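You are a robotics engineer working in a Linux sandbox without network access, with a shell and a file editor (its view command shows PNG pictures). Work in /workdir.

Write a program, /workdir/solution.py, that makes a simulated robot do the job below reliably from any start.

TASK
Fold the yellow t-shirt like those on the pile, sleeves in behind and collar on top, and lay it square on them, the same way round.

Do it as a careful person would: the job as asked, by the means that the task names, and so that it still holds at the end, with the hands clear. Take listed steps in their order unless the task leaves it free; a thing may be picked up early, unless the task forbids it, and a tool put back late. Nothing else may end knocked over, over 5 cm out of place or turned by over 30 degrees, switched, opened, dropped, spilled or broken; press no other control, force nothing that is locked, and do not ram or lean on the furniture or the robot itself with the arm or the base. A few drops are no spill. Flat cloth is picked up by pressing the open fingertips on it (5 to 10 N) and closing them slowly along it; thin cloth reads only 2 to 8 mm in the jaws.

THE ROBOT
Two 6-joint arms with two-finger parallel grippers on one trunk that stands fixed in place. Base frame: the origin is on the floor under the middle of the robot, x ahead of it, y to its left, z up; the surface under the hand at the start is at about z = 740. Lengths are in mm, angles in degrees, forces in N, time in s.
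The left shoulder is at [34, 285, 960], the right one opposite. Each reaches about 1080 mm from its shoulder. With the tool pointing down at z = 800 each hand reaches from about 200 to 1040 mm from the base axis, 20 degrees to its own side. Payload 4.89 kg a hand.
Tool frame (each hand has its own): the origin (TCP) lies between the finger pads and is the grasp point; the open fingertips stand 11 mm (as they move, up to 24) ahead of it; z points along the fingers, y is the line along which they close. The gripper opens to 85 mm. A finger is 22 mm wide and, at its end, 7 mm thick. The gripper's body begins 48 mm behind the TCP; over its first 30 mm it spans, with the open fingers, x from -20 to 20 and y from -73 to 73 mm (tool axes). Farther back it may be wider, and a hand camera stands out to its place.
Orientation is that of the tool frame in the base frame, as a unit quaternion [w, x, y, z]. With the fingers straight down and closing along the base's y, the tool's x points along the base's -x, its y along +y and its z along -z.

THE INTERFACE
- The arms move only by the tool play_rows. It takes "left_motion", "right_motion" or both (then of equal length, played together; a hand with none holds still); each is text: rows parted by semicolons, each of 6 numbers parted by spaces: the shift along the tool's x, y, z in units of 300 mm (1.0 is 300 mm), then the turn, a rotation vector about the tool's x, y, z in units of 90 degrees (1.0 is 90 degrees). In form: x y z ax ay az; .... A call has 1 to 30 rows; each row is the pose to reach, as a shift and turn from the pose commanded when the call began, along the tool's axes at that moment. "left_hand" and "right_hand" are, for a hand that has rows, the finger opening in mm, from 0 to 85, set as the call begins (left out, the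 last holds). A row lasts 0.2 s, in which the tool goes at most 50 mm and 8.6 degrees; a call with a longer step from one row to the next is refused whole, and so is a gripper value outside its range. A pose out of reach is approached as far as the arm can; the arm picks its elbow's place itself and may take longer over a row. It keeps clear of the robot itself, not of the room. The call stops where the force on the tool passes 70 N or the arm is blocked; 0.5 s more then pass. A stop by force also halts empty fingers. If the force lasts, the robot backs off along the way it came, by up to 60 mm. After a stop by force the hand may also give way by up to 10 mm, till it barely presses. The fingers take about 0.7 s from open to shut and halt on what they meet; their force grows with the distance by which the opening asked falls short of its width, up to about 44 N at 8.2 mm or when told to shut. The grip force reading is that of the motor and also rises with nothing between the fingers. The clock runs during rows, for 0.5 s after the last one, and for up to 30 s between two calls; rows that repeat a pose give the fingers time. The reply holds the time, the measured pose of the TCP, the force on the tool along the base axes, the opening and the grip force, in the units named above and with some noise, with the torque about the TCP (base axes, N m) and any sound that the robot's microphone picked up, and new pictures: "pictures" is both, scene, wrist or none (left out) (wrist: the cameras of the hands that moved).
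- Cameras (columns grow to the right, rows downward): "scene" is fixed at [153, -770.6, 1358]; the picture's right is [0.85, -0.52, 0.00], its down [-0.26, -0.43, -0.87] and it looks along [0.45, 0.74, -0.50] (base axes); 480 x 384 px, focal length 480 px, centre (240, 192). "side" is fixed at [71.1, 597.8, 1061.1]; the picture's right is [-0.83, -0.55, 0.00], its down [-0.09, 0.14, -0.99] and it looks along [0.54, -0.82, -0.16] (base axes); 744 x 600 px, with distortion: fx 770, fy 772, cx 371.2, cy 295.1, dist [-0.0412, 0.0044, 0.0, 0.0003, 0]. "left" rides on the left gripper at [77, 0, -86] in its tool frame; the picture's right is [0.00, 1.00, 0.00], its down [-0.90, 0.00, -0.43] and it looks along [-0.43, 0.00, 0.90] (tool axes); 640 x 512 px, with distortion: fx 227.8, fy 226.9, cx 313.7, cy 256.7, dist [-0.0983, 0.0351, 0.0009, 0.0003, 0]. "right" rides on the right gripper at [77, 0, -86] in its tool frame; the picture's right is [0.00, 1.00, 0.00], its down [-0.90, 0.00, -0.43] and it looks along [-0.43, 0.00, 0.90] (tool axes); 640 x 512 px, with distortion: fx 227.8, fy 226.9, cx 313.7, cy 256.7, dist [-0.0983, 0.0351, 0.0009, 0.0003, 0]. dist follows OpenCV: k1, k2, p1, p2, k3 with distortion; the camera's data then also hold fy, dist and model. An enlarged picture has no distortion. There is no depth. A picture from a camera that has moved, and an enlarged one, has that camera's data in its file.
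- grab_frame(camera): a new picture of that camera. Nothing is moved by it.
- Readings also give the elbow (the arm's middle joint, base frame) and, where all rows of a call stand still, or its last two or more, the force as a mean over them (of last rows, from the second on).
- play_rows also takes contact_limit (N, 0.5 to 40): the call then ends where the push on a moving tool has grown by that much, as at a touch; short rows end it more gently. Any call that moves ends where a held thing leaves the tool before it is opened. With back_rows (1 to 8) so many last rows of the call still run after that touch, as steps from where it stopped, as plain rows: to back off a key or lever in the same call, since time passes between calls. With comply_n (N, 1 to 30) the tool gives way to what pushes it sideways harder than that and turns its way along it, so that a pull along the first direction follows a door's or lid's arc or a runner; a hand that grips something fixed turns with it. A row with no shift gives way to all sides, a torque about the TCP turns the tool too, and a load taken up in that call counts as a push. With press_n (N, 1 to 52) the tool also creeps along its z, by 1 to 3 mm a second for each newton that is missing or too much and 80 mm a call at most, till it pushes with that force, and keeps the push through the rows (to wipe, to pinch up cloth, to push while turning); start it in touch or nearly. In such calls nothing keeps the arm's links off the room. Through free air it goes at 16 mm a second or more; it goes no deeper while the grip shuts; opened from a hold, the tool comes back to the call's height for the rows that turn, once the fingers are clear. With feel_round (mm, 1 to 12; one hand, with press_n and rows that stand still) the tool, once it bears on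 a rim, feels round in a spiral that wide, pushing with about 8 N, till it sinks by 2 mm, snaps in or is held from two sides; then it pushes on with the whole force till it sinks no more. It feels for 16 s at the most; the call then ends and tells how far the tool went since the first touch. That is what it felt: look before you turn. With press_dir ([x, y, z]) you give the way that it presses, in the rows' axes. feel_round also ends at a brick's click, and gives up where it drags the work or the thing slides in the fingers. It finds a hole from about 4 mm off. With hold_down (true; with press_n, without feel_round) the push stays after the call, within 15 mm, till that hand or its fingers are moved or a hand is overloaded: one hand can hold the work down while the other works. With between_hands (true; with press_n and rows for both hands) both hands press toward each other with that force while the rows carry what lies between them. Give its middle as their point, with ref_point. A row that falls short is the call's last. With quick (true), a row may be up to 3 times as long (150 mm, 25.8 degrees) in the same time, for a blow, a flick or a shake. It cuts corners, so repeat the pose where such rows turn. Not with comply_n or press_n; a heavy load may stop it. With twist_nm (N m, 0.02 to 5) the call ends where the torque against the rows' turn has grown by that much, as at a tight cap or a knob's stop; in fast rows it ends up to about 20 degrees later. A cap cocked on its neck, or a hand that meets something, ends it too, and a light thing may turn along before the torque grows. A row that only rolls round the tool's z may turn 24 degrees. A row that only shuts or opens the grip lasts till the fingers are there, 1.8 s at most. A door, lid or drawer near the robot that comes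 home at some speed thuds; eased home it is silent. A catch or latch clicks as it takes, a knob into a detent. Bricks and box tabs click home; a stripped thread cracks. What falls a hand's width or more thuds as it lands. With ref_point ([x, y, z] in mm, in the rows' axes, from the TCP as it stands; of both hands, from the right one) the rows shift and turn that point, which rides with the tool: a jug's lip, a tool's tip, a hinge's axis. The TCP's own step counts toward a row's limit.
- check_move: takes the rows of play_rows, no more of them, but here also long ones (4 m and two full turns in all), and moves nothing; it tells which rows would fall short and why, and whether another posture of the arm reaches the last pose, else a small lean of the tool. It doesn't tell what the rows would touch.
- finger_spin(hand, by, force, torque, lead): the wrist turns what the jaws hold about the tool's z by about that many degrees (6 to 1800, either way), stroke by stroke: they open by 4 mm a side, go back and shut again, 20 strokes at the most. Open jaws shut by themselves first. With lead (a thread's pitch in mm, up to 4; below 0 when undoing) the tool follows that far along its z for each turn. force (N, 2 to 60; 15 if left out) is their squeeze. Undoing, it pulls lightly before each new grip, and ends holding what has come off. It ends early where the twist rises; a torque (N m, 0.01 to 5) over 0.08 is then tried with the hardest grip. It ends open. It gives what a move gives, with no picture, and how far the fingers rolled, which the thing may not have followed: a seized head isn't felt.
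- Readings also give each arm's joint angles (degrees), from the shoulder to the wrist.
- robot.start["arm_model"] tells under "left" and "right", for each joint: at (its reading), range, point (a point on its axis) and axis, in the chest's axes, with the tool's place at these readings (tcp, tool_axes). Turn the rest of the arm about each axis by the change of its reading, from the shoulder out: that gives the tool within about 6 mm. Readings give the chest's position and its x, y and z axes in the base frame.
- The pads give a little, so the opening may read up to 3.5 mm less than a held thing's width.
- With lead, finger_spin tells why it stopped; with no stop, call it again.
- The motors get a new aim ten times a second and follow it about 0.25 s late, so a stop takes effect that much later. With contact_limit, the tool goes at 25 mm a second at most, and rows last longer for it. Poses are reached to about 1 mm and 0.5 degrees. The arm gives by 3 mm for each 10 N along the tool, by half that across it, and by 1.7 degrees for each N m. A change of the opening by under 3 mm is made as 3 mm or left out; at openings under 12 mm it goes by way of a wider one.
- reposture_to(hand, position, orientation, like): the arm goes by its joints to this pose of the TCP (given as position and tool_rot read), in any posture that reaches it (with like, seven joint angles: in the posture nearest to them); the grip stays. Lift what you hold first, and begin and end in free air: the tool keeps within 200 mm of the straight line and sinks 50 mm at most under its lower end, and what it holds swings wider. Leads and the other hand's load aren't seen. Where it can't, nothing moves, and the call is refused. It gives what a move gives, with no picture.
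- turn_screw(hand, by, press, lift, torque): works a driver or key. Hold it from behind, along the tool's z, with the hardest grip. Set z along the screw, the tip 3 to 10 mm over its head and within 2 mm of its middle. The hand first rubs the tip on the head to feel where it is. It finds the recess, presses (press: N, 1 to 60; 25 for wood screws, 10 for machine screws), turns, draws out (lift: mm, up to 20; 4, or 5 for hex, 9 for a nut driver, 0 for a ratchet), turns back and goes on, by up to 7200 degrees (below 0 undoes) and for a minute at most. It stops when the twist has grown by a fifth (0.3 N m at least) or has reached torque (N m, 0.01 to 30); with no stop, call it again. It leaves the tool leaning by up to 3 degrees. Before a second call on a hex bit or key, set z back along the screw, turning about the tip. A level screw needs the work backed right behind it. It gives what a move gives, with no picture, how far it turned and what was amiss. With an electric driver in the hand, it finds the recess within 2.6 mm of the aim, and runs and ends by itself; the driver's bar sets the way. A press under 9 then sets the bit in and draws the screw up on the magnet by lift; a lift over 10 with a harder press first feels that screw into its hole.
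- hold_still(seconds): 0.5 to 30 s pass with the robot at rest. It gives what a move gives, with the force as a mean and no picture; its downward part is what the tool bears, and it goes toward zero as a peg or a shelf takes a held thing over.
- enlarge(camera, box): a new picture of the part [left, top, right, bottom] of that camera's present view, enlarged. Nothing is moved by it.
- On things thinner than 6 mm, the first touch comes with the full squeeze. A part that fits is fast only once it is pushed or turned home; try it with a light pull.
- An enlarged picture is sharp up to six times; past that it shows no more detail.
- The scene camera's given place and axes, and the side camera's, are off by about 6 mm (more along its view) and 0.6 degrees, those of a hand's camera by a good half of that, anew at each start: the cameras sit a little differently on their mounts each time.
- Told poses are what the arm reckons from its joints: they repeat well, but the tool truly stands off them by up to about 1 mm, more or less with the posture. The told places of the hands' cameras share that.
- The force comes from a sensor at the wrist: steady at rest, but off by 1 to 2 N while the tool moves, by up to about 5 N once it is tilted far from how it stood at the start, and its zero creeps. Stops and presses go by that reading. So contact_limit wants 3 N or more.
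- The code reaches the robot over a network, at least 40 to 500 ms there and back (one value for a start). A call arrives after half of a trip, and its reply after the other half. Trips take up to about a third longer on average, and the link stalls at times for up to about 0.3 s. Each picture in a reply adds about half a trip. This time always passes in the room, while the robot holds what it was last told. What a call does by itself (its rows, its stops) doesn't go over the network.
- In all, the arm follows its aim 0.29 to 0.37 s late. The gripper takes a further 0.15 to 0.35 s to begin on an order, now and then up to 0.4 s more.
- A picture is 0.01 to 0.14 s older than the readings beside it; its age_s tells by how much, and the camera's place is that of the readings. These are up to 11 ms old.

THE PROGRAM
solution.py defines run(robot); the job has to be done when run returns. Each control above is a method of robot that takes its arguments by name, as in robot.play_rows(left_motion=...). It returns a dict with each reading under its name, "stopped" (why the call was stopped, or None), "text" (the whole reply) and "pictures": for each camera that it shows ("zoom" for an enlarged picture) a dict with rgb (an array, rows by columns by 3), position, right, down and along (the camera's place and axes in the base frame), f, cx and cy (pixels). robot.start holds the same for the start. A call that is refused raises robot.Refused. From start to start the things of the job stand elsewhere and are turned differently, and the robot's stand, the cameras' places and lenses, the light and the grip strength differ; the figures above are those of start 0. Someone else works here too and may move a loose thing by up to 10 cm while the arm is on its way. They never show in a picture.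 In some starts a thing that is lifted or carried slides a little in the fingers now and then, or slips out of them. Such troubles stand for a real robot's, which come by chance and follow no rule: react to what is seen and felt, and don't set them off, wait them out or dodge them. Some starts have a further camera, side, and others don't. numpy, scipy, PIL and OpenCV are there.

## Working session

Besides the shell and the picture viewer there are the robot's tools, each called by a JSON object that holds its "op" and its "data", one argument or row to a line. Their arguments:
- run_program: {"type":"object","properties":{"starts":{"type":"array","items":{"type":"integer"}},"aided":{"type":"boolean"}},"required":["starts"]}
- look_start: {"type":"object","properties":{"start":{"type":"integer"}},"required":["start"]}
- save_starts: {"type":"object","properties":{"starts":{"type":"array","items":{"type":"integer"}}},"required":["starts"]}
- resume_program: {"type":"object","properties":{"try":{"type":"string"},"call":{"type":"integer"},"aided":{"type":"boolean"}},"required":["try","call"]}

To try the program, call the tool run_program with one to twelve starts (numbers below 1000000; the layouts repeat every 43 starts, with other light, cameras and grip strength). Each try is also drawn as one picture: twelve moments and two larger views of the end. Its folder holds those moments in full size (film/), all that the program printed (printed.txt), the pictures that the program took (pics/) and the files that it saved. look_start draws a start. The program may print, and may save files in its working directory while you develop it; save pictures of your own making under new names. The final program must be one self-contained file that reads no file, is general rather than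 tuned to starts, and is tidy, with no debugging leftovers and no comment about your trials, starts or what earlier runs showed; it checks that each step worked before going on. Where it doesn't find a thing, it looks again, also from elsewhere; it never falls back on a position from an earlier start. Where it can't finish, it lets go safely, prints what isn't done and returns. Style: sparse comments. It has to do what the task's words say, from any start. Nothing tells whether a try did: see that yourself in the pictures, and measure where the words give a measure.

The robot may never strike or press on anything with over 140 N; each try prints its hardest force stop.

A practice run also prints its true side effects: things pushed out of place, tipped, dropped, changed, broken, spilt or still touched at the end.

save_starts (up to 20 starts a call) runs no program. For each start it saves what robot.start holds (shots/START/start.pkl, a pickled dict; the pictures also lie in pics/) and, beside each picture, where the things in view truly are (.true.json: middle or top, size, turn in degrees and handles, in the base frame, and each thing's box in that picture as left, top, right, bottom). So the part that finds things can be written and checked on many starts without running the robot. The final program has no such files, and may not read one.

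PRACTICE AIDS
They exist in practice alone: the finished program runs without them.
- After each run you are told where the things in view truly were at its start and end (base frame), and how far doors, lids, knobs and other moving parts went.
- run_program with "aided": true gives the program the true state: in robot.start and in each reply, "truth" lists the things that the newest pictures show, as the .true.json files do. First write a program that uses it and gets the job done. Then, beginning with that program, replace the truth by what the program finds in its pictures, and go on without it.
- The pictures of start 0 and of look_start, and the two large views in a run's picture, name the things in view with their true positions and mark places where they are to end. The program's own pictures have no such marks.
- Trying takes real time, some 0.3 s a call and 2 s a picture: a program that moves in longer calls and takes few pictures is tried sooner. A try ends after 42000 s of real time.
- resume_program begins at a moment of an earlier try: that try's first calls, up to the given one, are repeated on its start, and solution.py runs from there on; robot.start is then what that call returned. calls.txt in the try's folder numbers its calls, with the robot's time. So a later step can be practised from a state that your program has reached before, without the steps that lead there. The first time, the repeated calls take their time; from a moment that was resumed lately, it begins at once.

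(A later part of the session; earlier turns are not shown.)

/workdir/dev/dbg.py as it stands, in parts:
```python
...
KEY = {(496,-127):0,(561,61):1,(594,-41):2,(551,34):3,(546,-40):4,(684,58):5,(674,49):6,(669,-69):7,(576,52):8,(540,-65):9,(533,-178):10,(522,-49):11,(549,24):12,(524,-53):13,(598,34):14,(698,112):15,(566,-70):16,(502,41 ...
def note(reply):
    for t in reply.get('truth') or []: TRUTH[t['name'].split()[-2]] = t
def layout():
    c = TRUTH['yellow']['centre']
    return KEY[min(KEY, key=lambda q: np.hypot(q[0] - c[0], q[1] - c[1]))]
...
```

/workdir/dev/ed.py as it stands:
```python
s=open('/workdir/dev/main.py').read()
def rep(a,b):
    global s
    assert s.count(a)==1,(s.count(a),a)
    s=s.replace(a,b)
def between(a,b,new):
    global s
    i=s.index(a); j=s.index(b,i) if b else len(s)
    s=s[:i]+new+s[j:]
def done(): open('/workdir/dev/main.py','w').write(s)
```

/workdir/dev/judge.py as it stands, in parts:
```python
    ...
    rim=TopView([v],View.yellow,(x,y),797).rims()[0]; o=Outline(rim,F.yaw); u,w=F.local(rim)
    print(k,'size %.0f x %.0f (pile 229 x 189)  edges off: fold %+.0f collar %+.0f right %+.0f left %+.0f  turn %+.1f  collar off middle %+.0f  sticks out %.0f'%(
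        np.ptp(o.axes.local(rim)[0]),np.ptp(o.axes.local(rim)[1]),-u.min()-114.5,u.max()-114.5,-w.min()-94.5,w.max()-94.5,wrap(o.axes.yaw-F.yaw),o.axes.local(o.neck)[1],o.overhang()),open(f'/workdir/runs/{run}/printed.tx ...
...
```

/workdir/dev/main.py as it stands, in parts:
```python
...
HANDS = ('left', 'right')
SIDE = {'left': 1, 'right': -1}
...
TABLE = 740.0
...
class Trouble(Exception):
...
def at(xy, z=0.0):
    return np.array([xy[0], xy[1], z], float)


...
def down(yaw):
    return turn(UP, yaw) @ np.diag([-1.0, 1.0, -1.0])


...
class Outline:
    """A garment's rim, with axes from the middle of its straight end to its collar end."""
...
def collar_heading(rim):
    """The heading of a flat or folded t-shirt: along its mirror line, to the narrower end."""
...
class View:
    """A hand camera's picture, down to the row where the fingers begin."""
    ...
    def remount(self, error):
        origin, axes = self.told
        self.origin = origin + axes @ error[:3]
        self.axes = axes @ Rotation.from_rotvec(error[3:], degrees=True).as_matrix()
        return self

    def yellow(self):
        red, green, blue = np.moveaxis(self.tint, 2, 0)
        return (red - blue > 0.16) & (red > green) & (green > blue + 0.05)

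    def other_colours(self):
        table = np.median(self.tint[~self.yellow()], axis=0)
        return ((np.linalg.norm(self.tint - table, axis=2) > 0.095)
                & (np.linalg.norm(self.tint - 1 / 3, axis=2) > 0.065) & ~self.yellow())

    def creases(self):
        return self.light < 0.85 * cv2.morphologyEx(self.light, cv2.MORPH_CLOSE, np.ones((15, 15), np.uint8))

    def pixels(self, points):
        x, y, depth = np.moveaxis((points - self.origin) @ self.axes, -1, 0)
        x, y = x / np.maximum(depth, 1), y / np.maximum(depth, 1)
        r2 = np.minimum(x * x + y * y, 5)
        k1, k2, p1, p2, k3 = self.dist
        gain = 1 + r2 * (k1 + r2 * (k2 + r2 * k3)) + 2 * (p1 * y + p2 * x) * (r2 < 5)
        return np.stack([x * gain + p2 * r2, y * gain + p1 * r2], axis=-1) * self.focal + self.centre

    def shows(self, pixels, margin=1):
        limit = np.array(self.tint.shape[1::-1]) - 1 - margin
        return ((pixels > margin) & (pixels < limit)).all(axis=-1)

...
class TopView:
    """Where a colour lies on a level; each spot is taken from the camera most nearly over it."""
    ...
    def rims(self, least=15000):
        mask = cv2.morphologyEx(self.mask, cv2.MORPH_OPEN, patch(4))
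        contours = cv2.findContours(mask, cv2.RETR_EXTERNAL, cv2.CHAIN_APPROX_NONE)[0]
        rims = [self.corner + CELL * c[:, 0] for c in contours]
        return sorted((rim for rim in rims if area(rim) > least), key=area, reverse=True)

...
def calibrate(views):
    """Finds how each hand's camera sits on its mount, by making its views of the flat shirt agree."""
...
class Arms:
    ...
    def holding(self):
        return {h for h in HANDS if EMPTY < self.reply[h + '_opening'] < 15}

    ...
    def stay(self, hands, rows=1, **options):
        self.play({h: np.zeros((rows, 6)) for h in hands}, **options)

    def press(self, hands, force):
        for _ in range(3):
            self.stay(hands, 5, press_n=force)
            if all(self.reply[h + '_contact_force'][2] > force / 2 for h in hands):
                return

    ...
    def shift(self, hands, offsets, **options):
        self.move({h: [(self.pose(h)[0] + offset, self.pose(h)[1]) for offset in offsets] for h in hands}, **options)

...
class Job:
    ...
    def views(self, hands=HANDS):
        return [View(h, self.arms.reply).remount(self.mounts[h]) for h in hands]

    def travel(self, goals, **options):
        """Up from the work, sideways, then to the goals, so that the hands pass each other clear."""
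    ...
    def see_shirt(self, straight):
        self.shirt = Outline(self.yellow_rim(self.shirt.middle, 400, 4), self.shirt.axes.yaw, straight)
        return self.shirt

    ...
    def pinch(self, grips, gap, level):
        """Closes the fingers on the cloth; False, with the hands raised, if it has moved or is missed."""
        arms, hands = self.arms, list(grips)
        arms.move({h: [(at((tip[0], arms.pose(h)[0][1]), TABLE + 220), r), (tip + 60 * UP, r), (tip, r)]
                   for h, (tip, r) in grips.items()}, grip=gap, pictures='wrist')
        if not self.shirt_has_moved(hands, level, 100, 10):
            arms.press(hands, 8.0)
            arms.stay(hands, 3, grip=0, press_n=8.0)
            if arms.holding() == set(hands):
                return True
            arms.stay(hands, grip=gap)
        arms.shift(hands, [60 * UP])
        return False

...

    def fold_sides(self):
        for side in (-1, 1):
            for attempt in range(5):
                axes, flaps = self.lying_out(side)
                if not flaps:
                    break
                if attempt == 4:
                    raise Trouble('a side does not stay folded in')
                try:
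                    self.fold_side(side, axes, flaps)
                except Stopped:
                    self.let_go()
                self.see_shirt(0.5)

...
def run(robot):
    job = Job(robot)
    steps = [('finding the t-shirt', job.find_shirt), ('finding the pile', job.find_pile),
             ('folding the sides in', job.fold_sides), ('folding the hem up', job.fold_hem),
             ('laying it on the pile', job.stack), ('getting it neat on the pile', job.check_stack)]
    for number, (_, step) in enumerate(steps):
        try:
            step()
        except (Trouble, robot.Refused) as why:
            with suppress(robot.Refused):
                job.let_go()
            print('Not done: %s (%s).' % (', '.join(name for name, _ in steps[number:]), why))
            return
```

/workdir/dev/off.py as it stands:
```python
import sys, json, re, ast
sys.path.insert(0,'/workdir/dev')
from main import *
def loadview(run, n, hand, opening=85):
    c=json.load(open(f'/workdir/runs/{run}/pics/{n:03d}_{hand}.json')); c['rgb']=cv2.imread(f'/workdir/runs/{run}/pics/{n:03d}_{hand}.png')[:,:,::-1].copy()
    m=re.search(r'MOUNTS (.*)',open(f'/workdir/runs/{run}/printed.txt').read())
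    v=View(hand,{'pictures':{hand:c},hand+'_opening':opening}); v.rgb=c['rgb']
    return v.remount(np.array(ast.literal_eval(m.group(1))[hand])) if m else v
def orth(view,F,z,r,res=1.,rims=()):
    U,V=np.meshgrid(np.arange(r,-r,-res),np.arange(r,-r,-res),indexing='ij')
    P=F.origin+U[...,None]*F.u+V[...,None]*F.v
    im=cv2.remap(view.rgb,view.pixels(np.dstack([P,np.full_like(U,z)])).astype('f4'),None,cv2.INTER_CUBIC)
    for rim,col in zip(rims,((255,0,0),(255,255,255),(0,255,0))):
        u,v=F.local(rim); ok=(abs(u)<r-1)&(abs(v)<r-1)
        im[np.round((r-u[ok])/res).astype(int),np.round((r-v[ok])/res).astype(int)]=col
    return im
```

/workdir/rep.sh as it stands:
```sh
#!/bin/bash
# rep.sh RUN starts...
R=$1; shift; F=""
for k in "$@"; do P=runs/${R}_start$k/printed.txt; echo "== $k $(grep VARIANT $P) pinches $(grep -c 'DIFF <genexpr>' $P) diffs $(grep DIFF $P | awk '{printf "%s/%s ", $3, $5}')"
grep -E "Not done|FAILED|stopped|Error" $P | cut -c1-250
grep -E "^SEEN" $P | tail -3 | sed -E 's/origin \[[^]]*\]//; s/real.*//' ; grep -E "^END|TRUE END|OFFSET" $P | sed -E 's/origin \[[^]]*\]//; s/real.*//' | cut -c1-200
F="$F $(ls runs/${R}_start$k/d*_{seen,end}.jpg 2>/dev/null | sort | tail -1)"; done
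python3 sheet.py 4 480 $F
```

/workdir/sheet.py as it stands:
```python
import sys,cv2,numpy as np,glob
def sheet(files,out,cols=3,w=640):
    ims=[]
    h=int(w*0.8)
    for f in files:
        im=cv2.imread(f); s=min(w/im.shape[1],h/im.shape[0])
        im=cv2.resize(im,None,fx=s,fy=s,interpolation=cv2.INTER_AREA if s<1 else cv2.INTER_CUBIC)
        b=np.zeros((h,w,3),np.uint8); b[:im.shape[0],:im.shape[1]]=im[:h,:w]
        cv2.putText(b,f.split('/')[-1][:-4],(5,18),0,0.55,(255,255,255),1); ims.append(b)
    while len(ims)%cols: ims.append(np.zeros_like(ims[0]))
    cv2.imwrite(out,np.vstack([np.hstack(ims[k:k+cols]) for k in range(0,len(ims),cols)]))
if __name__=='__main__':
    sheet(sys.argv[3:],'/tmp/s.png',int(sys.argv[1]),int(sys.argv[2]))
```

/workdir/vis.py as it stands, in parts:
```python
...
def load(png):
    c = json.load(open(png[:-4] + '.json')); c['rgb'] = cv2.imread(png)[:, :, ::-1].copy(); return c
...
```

View /tmp/s.png

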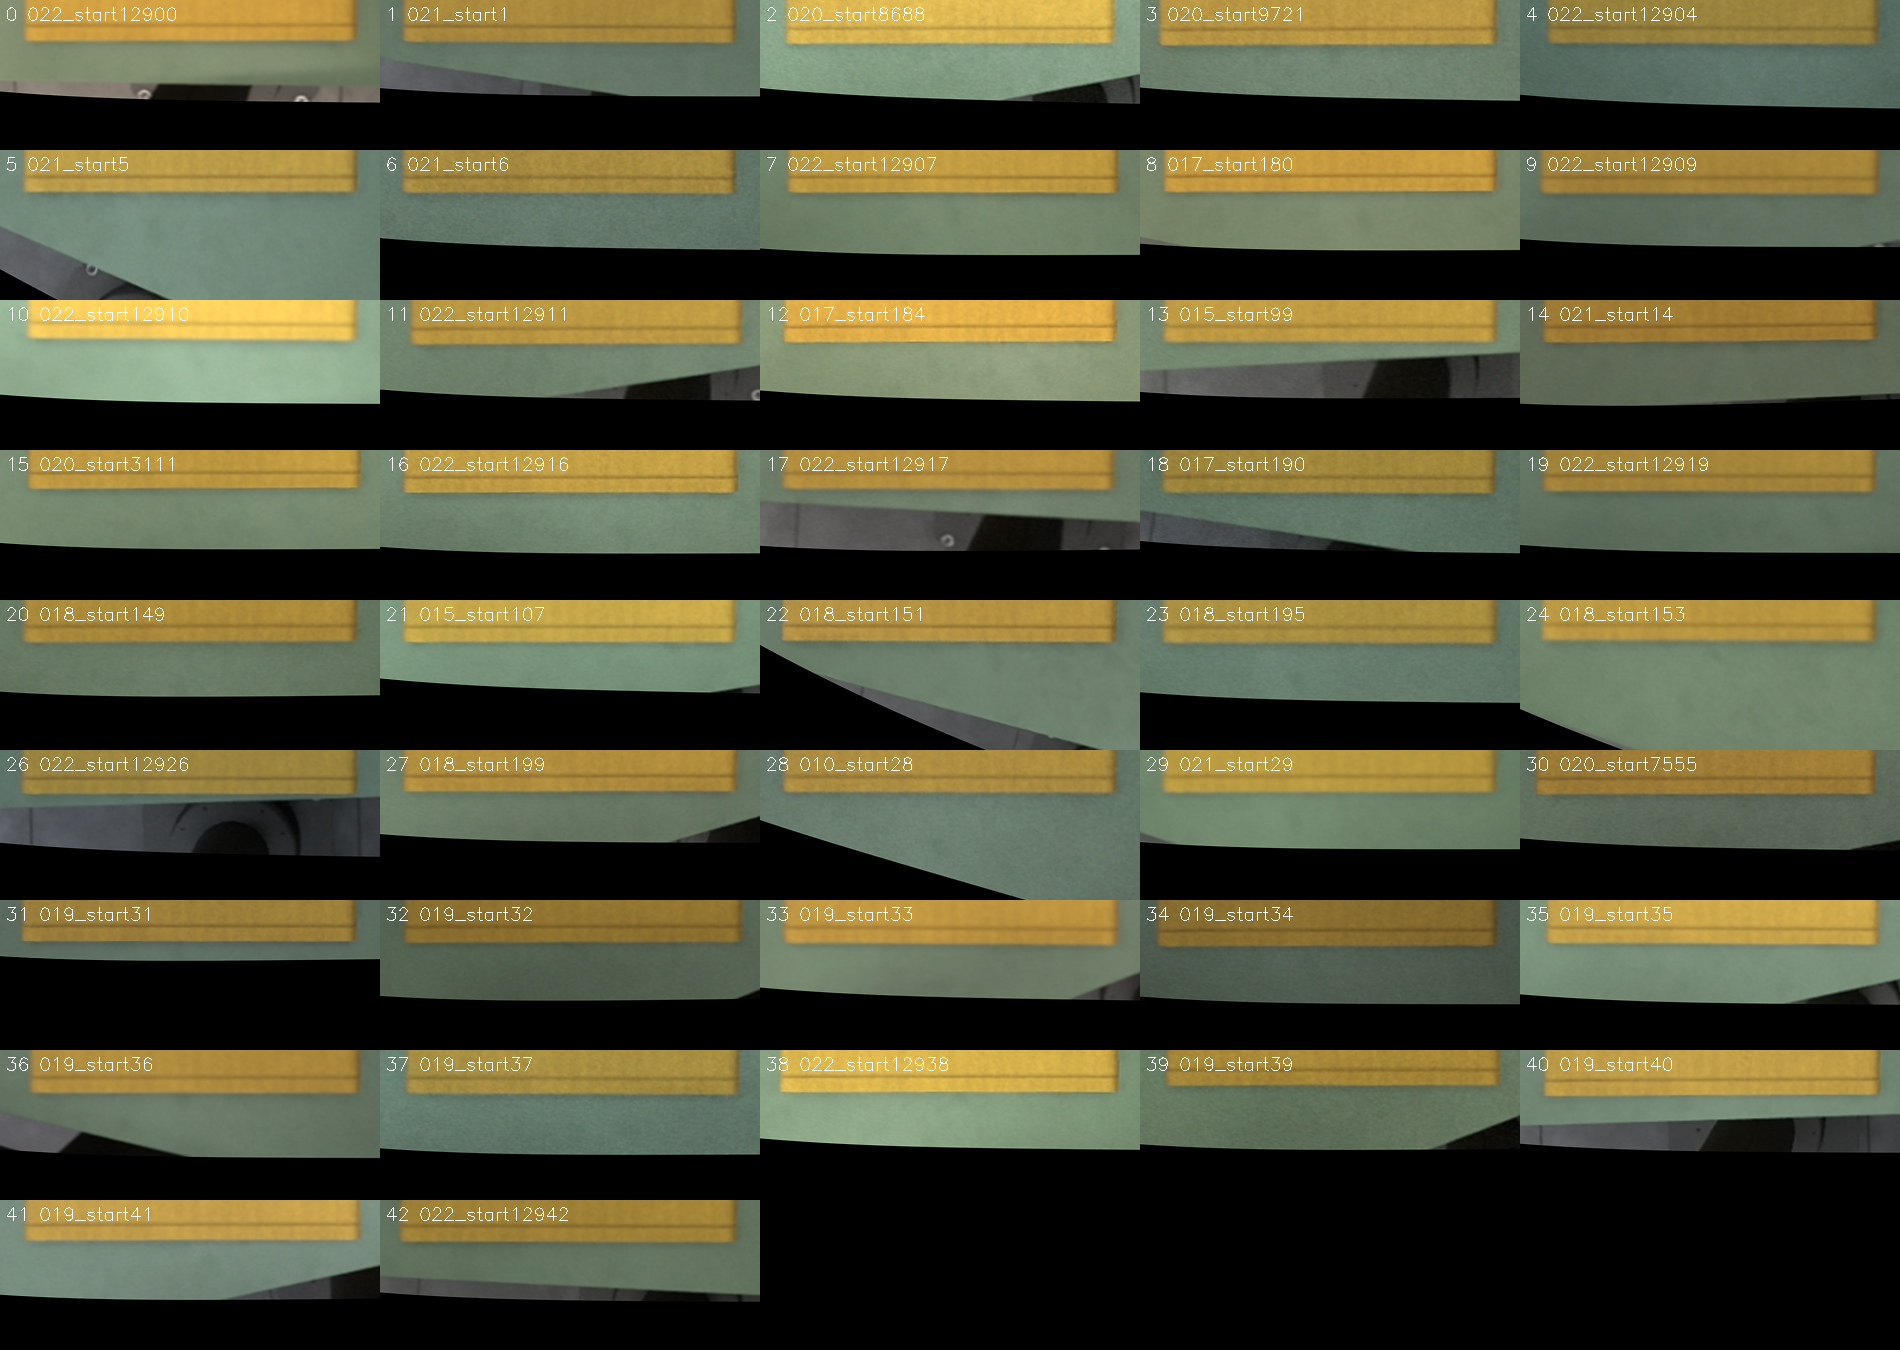

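```bash
cd /workdir/dev && cat > edge2.py <<'E'
from off import *
import glob,os
from multiprocessing import Pool
def one(d):
    run=os.path.basename(d); k=int(run.split('start')[1])%43
    try:
        ns=sorted(int(os.path.basename(f)[:3]) for f in glob.glob(d+'/pics/*_right.json'))
        z={n:json.load(open(f'{d}/pics/{n:03d}_right.json'))['position'][2] for n in ns}
        i=[j for j,n in enumerate(ns) if j and z[n]<1060][0]
        m=calibrate([loadview(run,n,h) for n in ns[i-1:i+2] for h in HANDS])
        V=[loadview(run,ns[i+2],h).remount(m[h]) for h in HANDS]; mid=(V[0].origin+V[1].origin)[:2]/2
        rim=TopView(V,View.yellow,mid,743).rims()[0]; o=Outline(rim,collar_heading(rim),0.5)
        out=[]
        for v in V:
            tb=np.median(v.tint[~v.yellow()],axis=0)
            P=np.array([at(o.axes(-u,SIDE[v.hand]*w),740) for u in range(10,25) for w in range(65,80)])
            px=v.pixels(P); t=np.array([map_coordinates(v.tint[...,c],px.T[::-1],order=1) for c in range(3)]).T
            out.append((round(float(np.median(np.linalg.norm(t-tb,axis=1))),3),v.shows(px).all()))
        return max(out)[0],k,run,all(s for _,s in out)
    except Exception as e: return None
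D=[d for d in sorted(glob.glob('/workdir/runs/0[12]*_*')) if 14<=int(d.split('/')[-1][:3])<23]
R=sorted((r for r in Pool(4).map(one,D) if r),reverse=True)
print(len(R),R[:22],'unseen',[r for r in R if not r[3]],'26:',[r for r in R if r[1]==26],'median',R[len(R)//2])
E
python edge2.py; python judge.py 022 12938,634,-582,-72 12911,524,-505,-108 12900,363,-546,-122 12910,516,-609,-71 12942,550,-468,-110 12909,473,-469,-117 12919,462,-532,-99 12904,404,-566,-97 12917,435,-502,-113 12916,365,-429,-89 12907,680,-445,-67 | sed 's/(pile 229 x 189)//'; python -c "
import cv2; i=cv2.imread('/tmp/s.png'); cv2.imwrite('/tmp/s.png',cv2.resize(i,None,fx=.66,fy=.66,interpolation=cv2.INTER_AREA))"
```

```text
96 [(0.58, 5, '018_start134', False), (0.58, 5, '016_start134', False), (0.579, 32, '019_start32', False), (0.579, 22, '018_start151', False), (0.04, 26, '018_start155', True), (0.038, 26, '022_start12926', True), (0.038, 26, '021_start26', True), (0.038, 26, '020_start2047', True), (0.038, 26, '015_start112', True), (0.008, 15, '020_start3111', True), (0.007, 12, '017_start184', True), (0.006, 34, '019_start34', True), (0.006, 31, '019_start31', False), (0.006, 24, '018_start153', False), (0.006, 19, '022_start12919', True), (0.006, 13, '015_start99', True), (0.006, 10, '021_start10', True), (0.006, 10, '017_start10', True), (0.006, 6, '021_start6', True), (0.006, 6, '017_start178', True), (0.006, 5, '021_start5', False), (0.006, 3, '020_start9721', True)] unseen [(0.58, 5, '018_start134', False), (0.58, 5, '016_start134', False), (0.579, 32, '019_start32', False), (0.579, 22, '018_start151', False), (0.006, 31, '019_start31', False), (0.006, 24, '018_start153', False), (0.006, 5, '021_start5', False)] 26: [(0.04, 26, '018_start155', True), (0.038, 26, '022_start12926', True), (0.038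, 26, '021_start26', True), (0.038, 26, '020_start2047', True), (0.038, 26, '015_start112', True)] median (0.005, 2, '020_start8688', True)
12938 size 242 x 199   edges off: fold +14 collar -1 right +4 left +6  turn +0.3  collar off middle -4  sticks out 5 
12911 size 233 x 207   edges off: fold +6 collar -1 right +16 left +3  turn -0.3  collar off middle +4  sticks out 9 
12900 size 234 x 191   edges off: fold +8 collar -2 right -3 left +5  turn +0.8  collar off middle -7  sticks out 5 
12910 size 235 x 194   edges off: fold +6 collar +2 right +7 left -2  turn -1.0  collar off middle +5  sticks out 4 
12942 size 238 x 188   edges off: fold +8 collar -0 right -2 left +1  turn +1.6  collar off middle -1  sticks out 5 
12909 size 231 x 210   edges off: fold +0 collar -2 right +7 left +14  turn +2.9  collar off middle +9  sticks out 6 
12919 size 239 x 187   edges off: fold +7 collar +1 right -1 left +4  turn -3.3  collar off middle -1  sticks out 3 
12904 size 235 x 207   edges off: fold +2 collar +2 right +5 left +13  turn +1.6  collar off middle -3  sticks out 6 
12917 size 231 x 195   edges off: fold +2 collar -1 right +3 left +3  turn +0.5  collar off middle -4  sticks out 4 
12916 size 230 x 196   edges off: fold +10 collar -6 right -2 left +9  turn +3.2  collar off middle -6  sticks out 3 
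12907 size 233 x 184   edges off: fold +1 collar +3 right -4 left -1  turn -0.3  collar off middle +2  sticks out 4 
```

View /tmp/s.png

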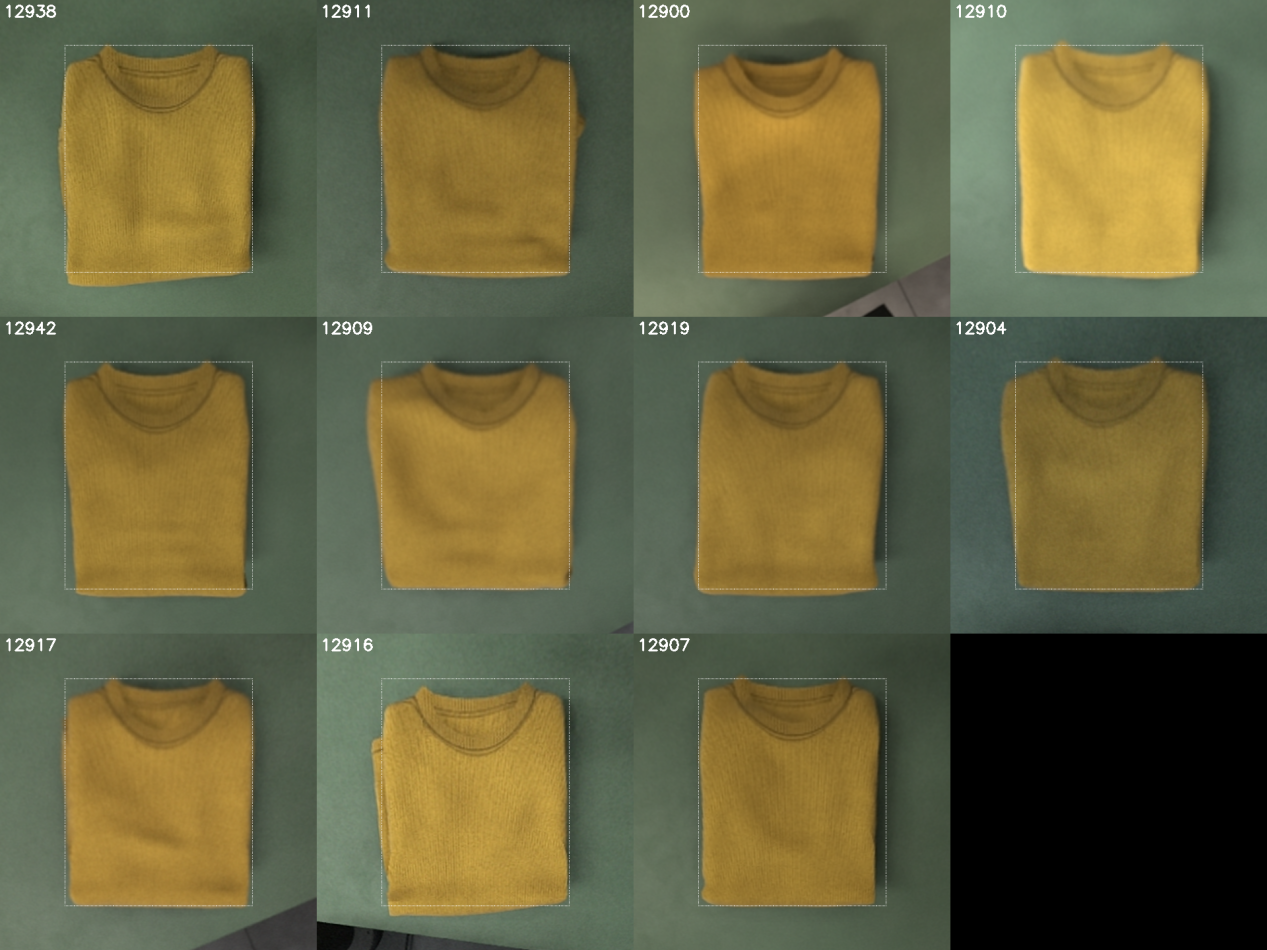

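```bash
cd /workdir/dev && cp main.py main_v22.py && cat > /tmp/e.py <<'E'
from ed import *
between('    def other_colours(self):','    def creases(self):','''    def unlike_table(self, by=0.022):
        return np.linalg.norm(self.tint - np.median(self.tint[~self.yellow()], axis=0), axis=2) > by

    def other_colours(self):
        return self.unlike_table(0.095) & (np.linalg.norm(self.tint - 1 / 3, axis=2) > 0.065) & ~self.yellow()

''')
rep('''            arms.press(hands, 8.0)
            arms.stay(hands, 3, grip=0, press_n=8.0)
            if arms.holding() == set(hands):
                return True
            arms.stay(hands, grip=gap)
''','''            with suppress(Stopped):
                arms.press(hands, 8.0)
                arms.stay(hands, 3, grip=0, press_n=8.0)
                if arms.holding() == set(hands):
                    return True
            arms.stay(hands, grip=gap)
''')
rep('''    def fold_sides(self):
''','''    def make_room(self, force=5.0):
        """Draws the shirt ahead by its shoulders until there is table for a finger behind its hem."""
        for _ in range(4):
            flat, axes = self.flat, self.flat.axes
            behind = [axes(-17, SIDE[h] * 0.22 * flat.end_width) for h in HANDS]
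            if all(TopView(self.views(), View.unlike_table, spot, TABLE, 7).mask.mean() < 0.5 for spot in behind):
                return
            self.travel({h: (at(axes(0.83 * flat.length, SIDE[h] * 0.45 * flat.end_width), TABLE + 8), down(axes.yaw))
                         for h in HANDS}, grip=40)
            self.arms.press(HANDS, force)
            self.arms.shift(HANDS, [at(35 * axes.u)], step=6, press_n=force)
            self.flat = self.see_shirt(0.5)
        raise Trouble('the hem stays at the edge of the table')

    def fold_sides(self):
''')
between("    steps = [(","    for number, (_, step)","""    steps = [('finding the t-shirt', job.find_shirt), ('making room behind its hem', job.make_room),
             ('finding the pile', job.find_pile), ('folding the sides in', job.fold_sides),
             ('folding the hem up', job.fold_hem), ('laying it on the pile', job.stack),
             ('getting it neat on the pile', job.check_stack)]
""")
done()
E
PYTHONPATH=. python /tmp/e.py; awk 'length>120' main.py
cat > x24.py <<'E'
KEY.update({(686,-101):38,(618,33):42})
_run = run
def run(robot):
    note(robot.start); k = layout()
    print('VARIANT', k)
    if k != 26:
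        old = View.unlike_table; left = [2]
        def fake(self, by=0.022):
            r = old(self, by)
            if by < 0.05 and left[0]: left[0] -= 1; r[:] = True
            return r
        View.unlike_table = fake
    try: _run(robot)
    except Exception: print('FAILED', traceback.format_exc()[-900:])
    print(' ' * 3000)
E
cat main.py dbg.py x24.py > ../solution.py
```

```text
(no output)
```

{"op": "run_program", "data": {
  "starts": [12926,26,69,112,13,17],
  "aided": true
}}

```text
start 12926: the program ran to its end; ended at 163 s after 53 calls; force stops 0; side effects: none; picture: runs/024_start12926/film.png
truly, at the start (base frame, mm): yellow t-shirt middle [588.0, -32.0, 742.0], its own corners (two of the hem, then the upper outer ends) [[364.0, -209.0, 742.0], [348.0, 124.0, 742.0], [690.0, 226.0, 743.0], [714.0, -278.0, 743.0]], the middle of its top edge [790.0, -22.0, 742.0], 100% lying open; folded blue t-shirt middle [648.0, -449.0, 771.0], turned -116.0 degrees; folded grey t-shirt middle [657.0, -445.0, 750.0], turned -119.0 degrees
truly, at the end (base frame, mm): yellow t-shirt middle [642.0, -439.0, 795.0], its own corners (two of the hem, then the upper outer ends) [[745.0, -420.0, 786.0], [684.0, -493.0, 786.0], [677.0, -416.0, 795.0], [690.0, -492.0, 797.0]], the middle of its top edge [750.0, -505.0, 781.0], 31% lying open; folded blue t-shirt middle [648.0, -449.0, 771.0], turned -116.0 degrees; folded grey t-shirt middle [657.0, -445.0, 750.0], turned -119.0 degrees

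start 26: the program ran to its end; ended at 152 s after 55 calls; force stops 0; side effects: none; picture: runs/024_start26/film.png
truly, at the start (base frame, mm): yellow t-shirt middle [588.0, -32.0, 742.0], its own corners (two of the hem, then the upper outer ends) [[364.0, -209.0, 742.0], [348.0, 124.0, 742.0], [690.0, 226.0, 743.0], [714.0, -278.0, 743.0]], the middle of its top edge [790.0, -22.0, 742.0], 100% lying open; folded blue t-shirt middle [648.0, -449.0, 771.0], turned -116.0 degrees; folded grey t-shirt middle [657.0, -445.0, 750.0], turned -119.0 degrees
truly, at the end (base frame, mm): yellow t-shirt middle [643.0, -440.0, 795.0], its own corners (two of the hem, then the upper outer ends) [[731.0, -429.0, 787.0], [703.0, -509.0, 786.0], [700.0, -407.0, 793.0], [672.0, -500.0, 808.0]], the middle of its top edge [751.0, -496.0, 783.0], 29% lying open; folded blue t-shirt middle [648.0, -449.0, 771.0], turned -116.0 degrees; folded grey t-shirt middle [657.0, -445.0, 750.0], turned -119.0 degrees

start 69: the program ran to its end; ended at 147 s after 53 calls; force stops 0; side effects: none; picture: runs/024_start69/film.png
truly, at the start (base frame, mm): yellow t-shirt middle [588.0, -32.0, 742.0], its own corners (two of the hem, then the upper outer ends) [[364.0, -209.0, 742.0], [348.0, 124.0, 742.0], [690.0, 226.0, 743.0], [714.0, -278.0, 743.0]], the middle of its top edge [790.0, -22.0, 742.0], 100% lying open; folded blue t-shirt middle [648.0, -449.0, 771.0], turned -116.0 degrees; folded grey t-shirt middle [657.0, -445.0, 750.0], turned -119.0 degrees
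truly, at the end (base frame, mm): yellow t-shirt middle [638.0, -441.0, 795.0], its own corners (two of the hem, then the upper outer ends) [[734.0, -440.0, 786.0], [688.0, -506.0, 789.0], [690.0, -413.0, 794.0], [678.0, -485.0, 797.0]], the middle of its top edge [748.0, -502.0, 783.0], 31% lying open; folded blue t-shirt middle [648.0, -449.0, 771.0], turned -116.0 degrees; folded grey t-shirt middle [657.0, -445.0, 750.0], turned -119.0 degrees

start 112: the program ran to its end; ended at 154 s after 56 calls; force stops 0; side effects: none; picture: runs/024_start112/film.png
truly, at the start (base frame, mm): yellow t-shirt middle [588.0, -32.0, 742.0], its own corners (two of the hem, then the upper outer ends) [[364.0, -209.0, 742.0], [348.0, 124.0, 742.0], [690.0, 226.0, 743.0], [714.0, -278.0, 743.0]], the middle of its top edge [790.0, -22.0, 742.0], 100% lying open; folded blue t-shirt middle [648.0, -449.0, 771.0], turned -116.0 degrees; folded grey t-shirt middle [657.0, -445.0, 750.0], turned -119.0 degrees
truly, at the end (base frame, mm): yellow t-shirt middle [637.0, -440.0, 796.0], its own corners (two of the hem, then the upper outer ends) [[728.0, -450.0, 788.0], [695.0, -513.0, 785.0], [686.0, -405.0, 795.0], [659.0, -500.0, 809.0]], the middle of its top edge [737.0, -503.0, 783.0], 28% lying open; folded blue t-shirt middle [648.0, -449.0, 771.0], turned -116.0 degrees; folded grey t-shirt middle [657.0, -445.0, 750.0], turned -119.0 degrees

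start 13: the program ran to its end; ended at 140 s after 54 calls; force stops 0; side effects: none; picture: runs/024_start13/film.png
truly, at the start (base frame, mm): yellow t-shirt middle [524.0, -53.0, 742.0], its own corners (two of the hem, then the upper outer ends) [[271.0, -184.0, 742.0], [319.0, 145.0, 742.0], [674.0, 180.0, 743.0], [601.0, -319.0, 743.0]], the middle of its top edge [724.0, -83.0, 742.0], 100% lying open; folded blue t-shirt middle [455.0, -407.0, 771.0], turned -75.0 degrees; folded grey t-shirt middle [465.0, -399.0, 750.0], turned -78.0 degrees
truly, at the end (base frame, mm): yellow t-shirt middle [437.0, -412.0, 793.0], its own corners (two of the hem, then the upper outer ends) [[512.0, -351.0, 789.0], [533.0, -414.0, 787.0], [456.0, -353.0, 794.0], [490.0, -449.0, 797.0]], the middle of its top edge [554.0, -390.0, 783.0], 28% lying open; folded blue t-shirt middle [455.0, -407.0, 771.0], turned -75.0 degrees; folded grey t-shirt middle [465.0, -399.0, 750.0], turned -78.0 degrees

start 17: the program ran to its end; ended at 168 s after 54 calls; force stops 0; side effects: none; picture: runs/024_start17/film.png
truly, at the start (base frame, mm): yellow t-shirt middle [502.0, 41.0, 742.0], its own corners (two of the hem, then the upper outer ends) [[281.0, -139.0, 742.0], [261.0, 193.0, 742.0], [601.0, 300.0, 743.0], [632.0, -204.0, 743.0]], the middle of its top edge [704.0, 53.0, 742.0], 100% lying open; folded blue t-shirt middle [435.0, -502.0, 771.0], turned -113.0 degrees; folded grey t-shirt middle [444.0, -497.0, 750.0], turned -116.0 degrees
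truly, at the end (base frame, mm): yellow t-shirt middle [424.0, -492.0, 793.0], its own corners (two of the hem, then the upper outer ends) [[531.0, -457.0, 788.0], [501.0, -553.0, 790.0], [471.0, -459.0, 789.0], [447.0, -547.0, 795.0]], the middle of its top edge [532.0, -542.0, 783.0], 30% lying open; folded blue t-shirt middle [435.0, -502.0, 771.0], turned -113.0 degrees; folded grey t-shirt middle [444.0, -497.0, 750.0], turned -116.0 degrees
```

```bash
cd /workdir && cp dev/main.py solution.py; bash rep.sh 024 12926 26 69 112 13 17 | grep -vE '^SEEN|TRUE END' | cut -c1-170; grep -hE "make_room|^SEEN" runs/024_start12926/printed.txt | head -6 | cut -c1-190; python sheet.py 6 320 $(for t in d02_seen d04_seen; do for k in 12926 26 69 112 13 17; do ls runs/024_start$k/$t.jpg; done; done) $(for k in 12926 26 69 112 13 17; do ls runs/024_start$k/d*_end.jpg; done)
```

```text
== 12926 VARIANT 26 pinches 0 diffs 0/10 3/10 0/10 3/10 0/10 0/10 0/12 6/20 3/10 0/10 3/12 
OFFSET [3, 3] 1.4
END  yaw -23.9 endyaw -3.9 L 237.0 W 188.0 endW 177.3 over 6.0 neck [237, 0] 
== 26 VARIANT 26 pinches 0 diffs 0/10 0/10 0/10 3/10 0/10 0/10 0/12 3/20 3/10 0/10 3/12 
OFFSET [4, 5] 1.5
END  yaw -23.8 endyaw -0.3 L 236.3 W 183.2 endW 172.2 over 3.8 neck [236, 3] 
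== 69 VARIANT 26 pinches 0 diffs 0/10 0/10 0/10 3/10 0/10 0/10 0/12 6/20 3/10 0/10 3/12 
OFFSET [3, 3] 0.4
END  yaw -25.0 endyaw -3.1 L 238.6 W 190.2 endW 183.9 over 3.7 neck [239, -5] 
== 112 VARIANT 26 pinches 0 diffs 0/10 0/10 0/10 0/10 0/10 3/10 0/12 6/20 3/10 0/10 3/12 
OFFSET [0, 1] -3.2
END  yaw -28.8 endyaw 1.2 L 229.7 W 182.0 endW 171.6 over 3.5 neck [230, -1] 
== 13 VARIANT 13 pinches 0 diffs 0/10 3/10 0/10 0/10 0/10 0/10 0/12 3/20 3/10 3/10 3/12 
OFFSET [-5, -2] -2.1
END  yaw 13.2 endyaw 0.8 L 232.1 W 179.9 endW 170.0 over 4.8 neck [232, 2] 
== 17 VARIANT 17 pinches 0 diffs 0/10 0/10 0/10 3/10 0/10 0/10 0/12 3/20 3/10 3/10 3/12 
OFFSET [-1, 5] 1.8
END  yaw -21.1 endyaw 1.3 L 229.0 W 190.0 endW 180.9 over 3.3 neck [229, -1] 
SEEN origin [357.6 -43.2] yaw 2.8 endyaw 0.1 L 442.8 W 328.9 endW 327.1 over 91.1 neck [443, -2] real 13
  make_room/travel t=18.7  | l p=[716, 120, 748] F=[0, 0, 0] o=39.9 g=0.0 tilt=0 | r p=[731, -170, 748] F=[-1, 0, 0] o=39.9 g=0.1 tilt=0
  make_room/press t=20.6  | l p=[716, 120, 740] F=[0, 0, 3] o=39.9 g=0.4 tilt=0 | r p=[732, -170, 741] F=[-1, 0, 5] o=39.9 g=0.2 tilt=0
  make_room/shift t=22.8  | l p=[751, 122, 740] F=[-1, 0, 5] o=39.9 g=0.6 tilt=0 | r p=[767, -168, 741] F=[-1, 0, 4] o=39.9 g=0.4 tilt=0
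SEEN origin [392.8 -42.1] yaw 2.9 endyaw 0.1 L 442.0 W 328.6 endW 326.9 over 91.4 neck [442, -1] real 137
SEEN origin [388.  -24.4] yaw 3.4 endyaw 1.1 L 438.9 W 256.5 endW 252.5 over 92.2 neck [439, -35] real 539
```

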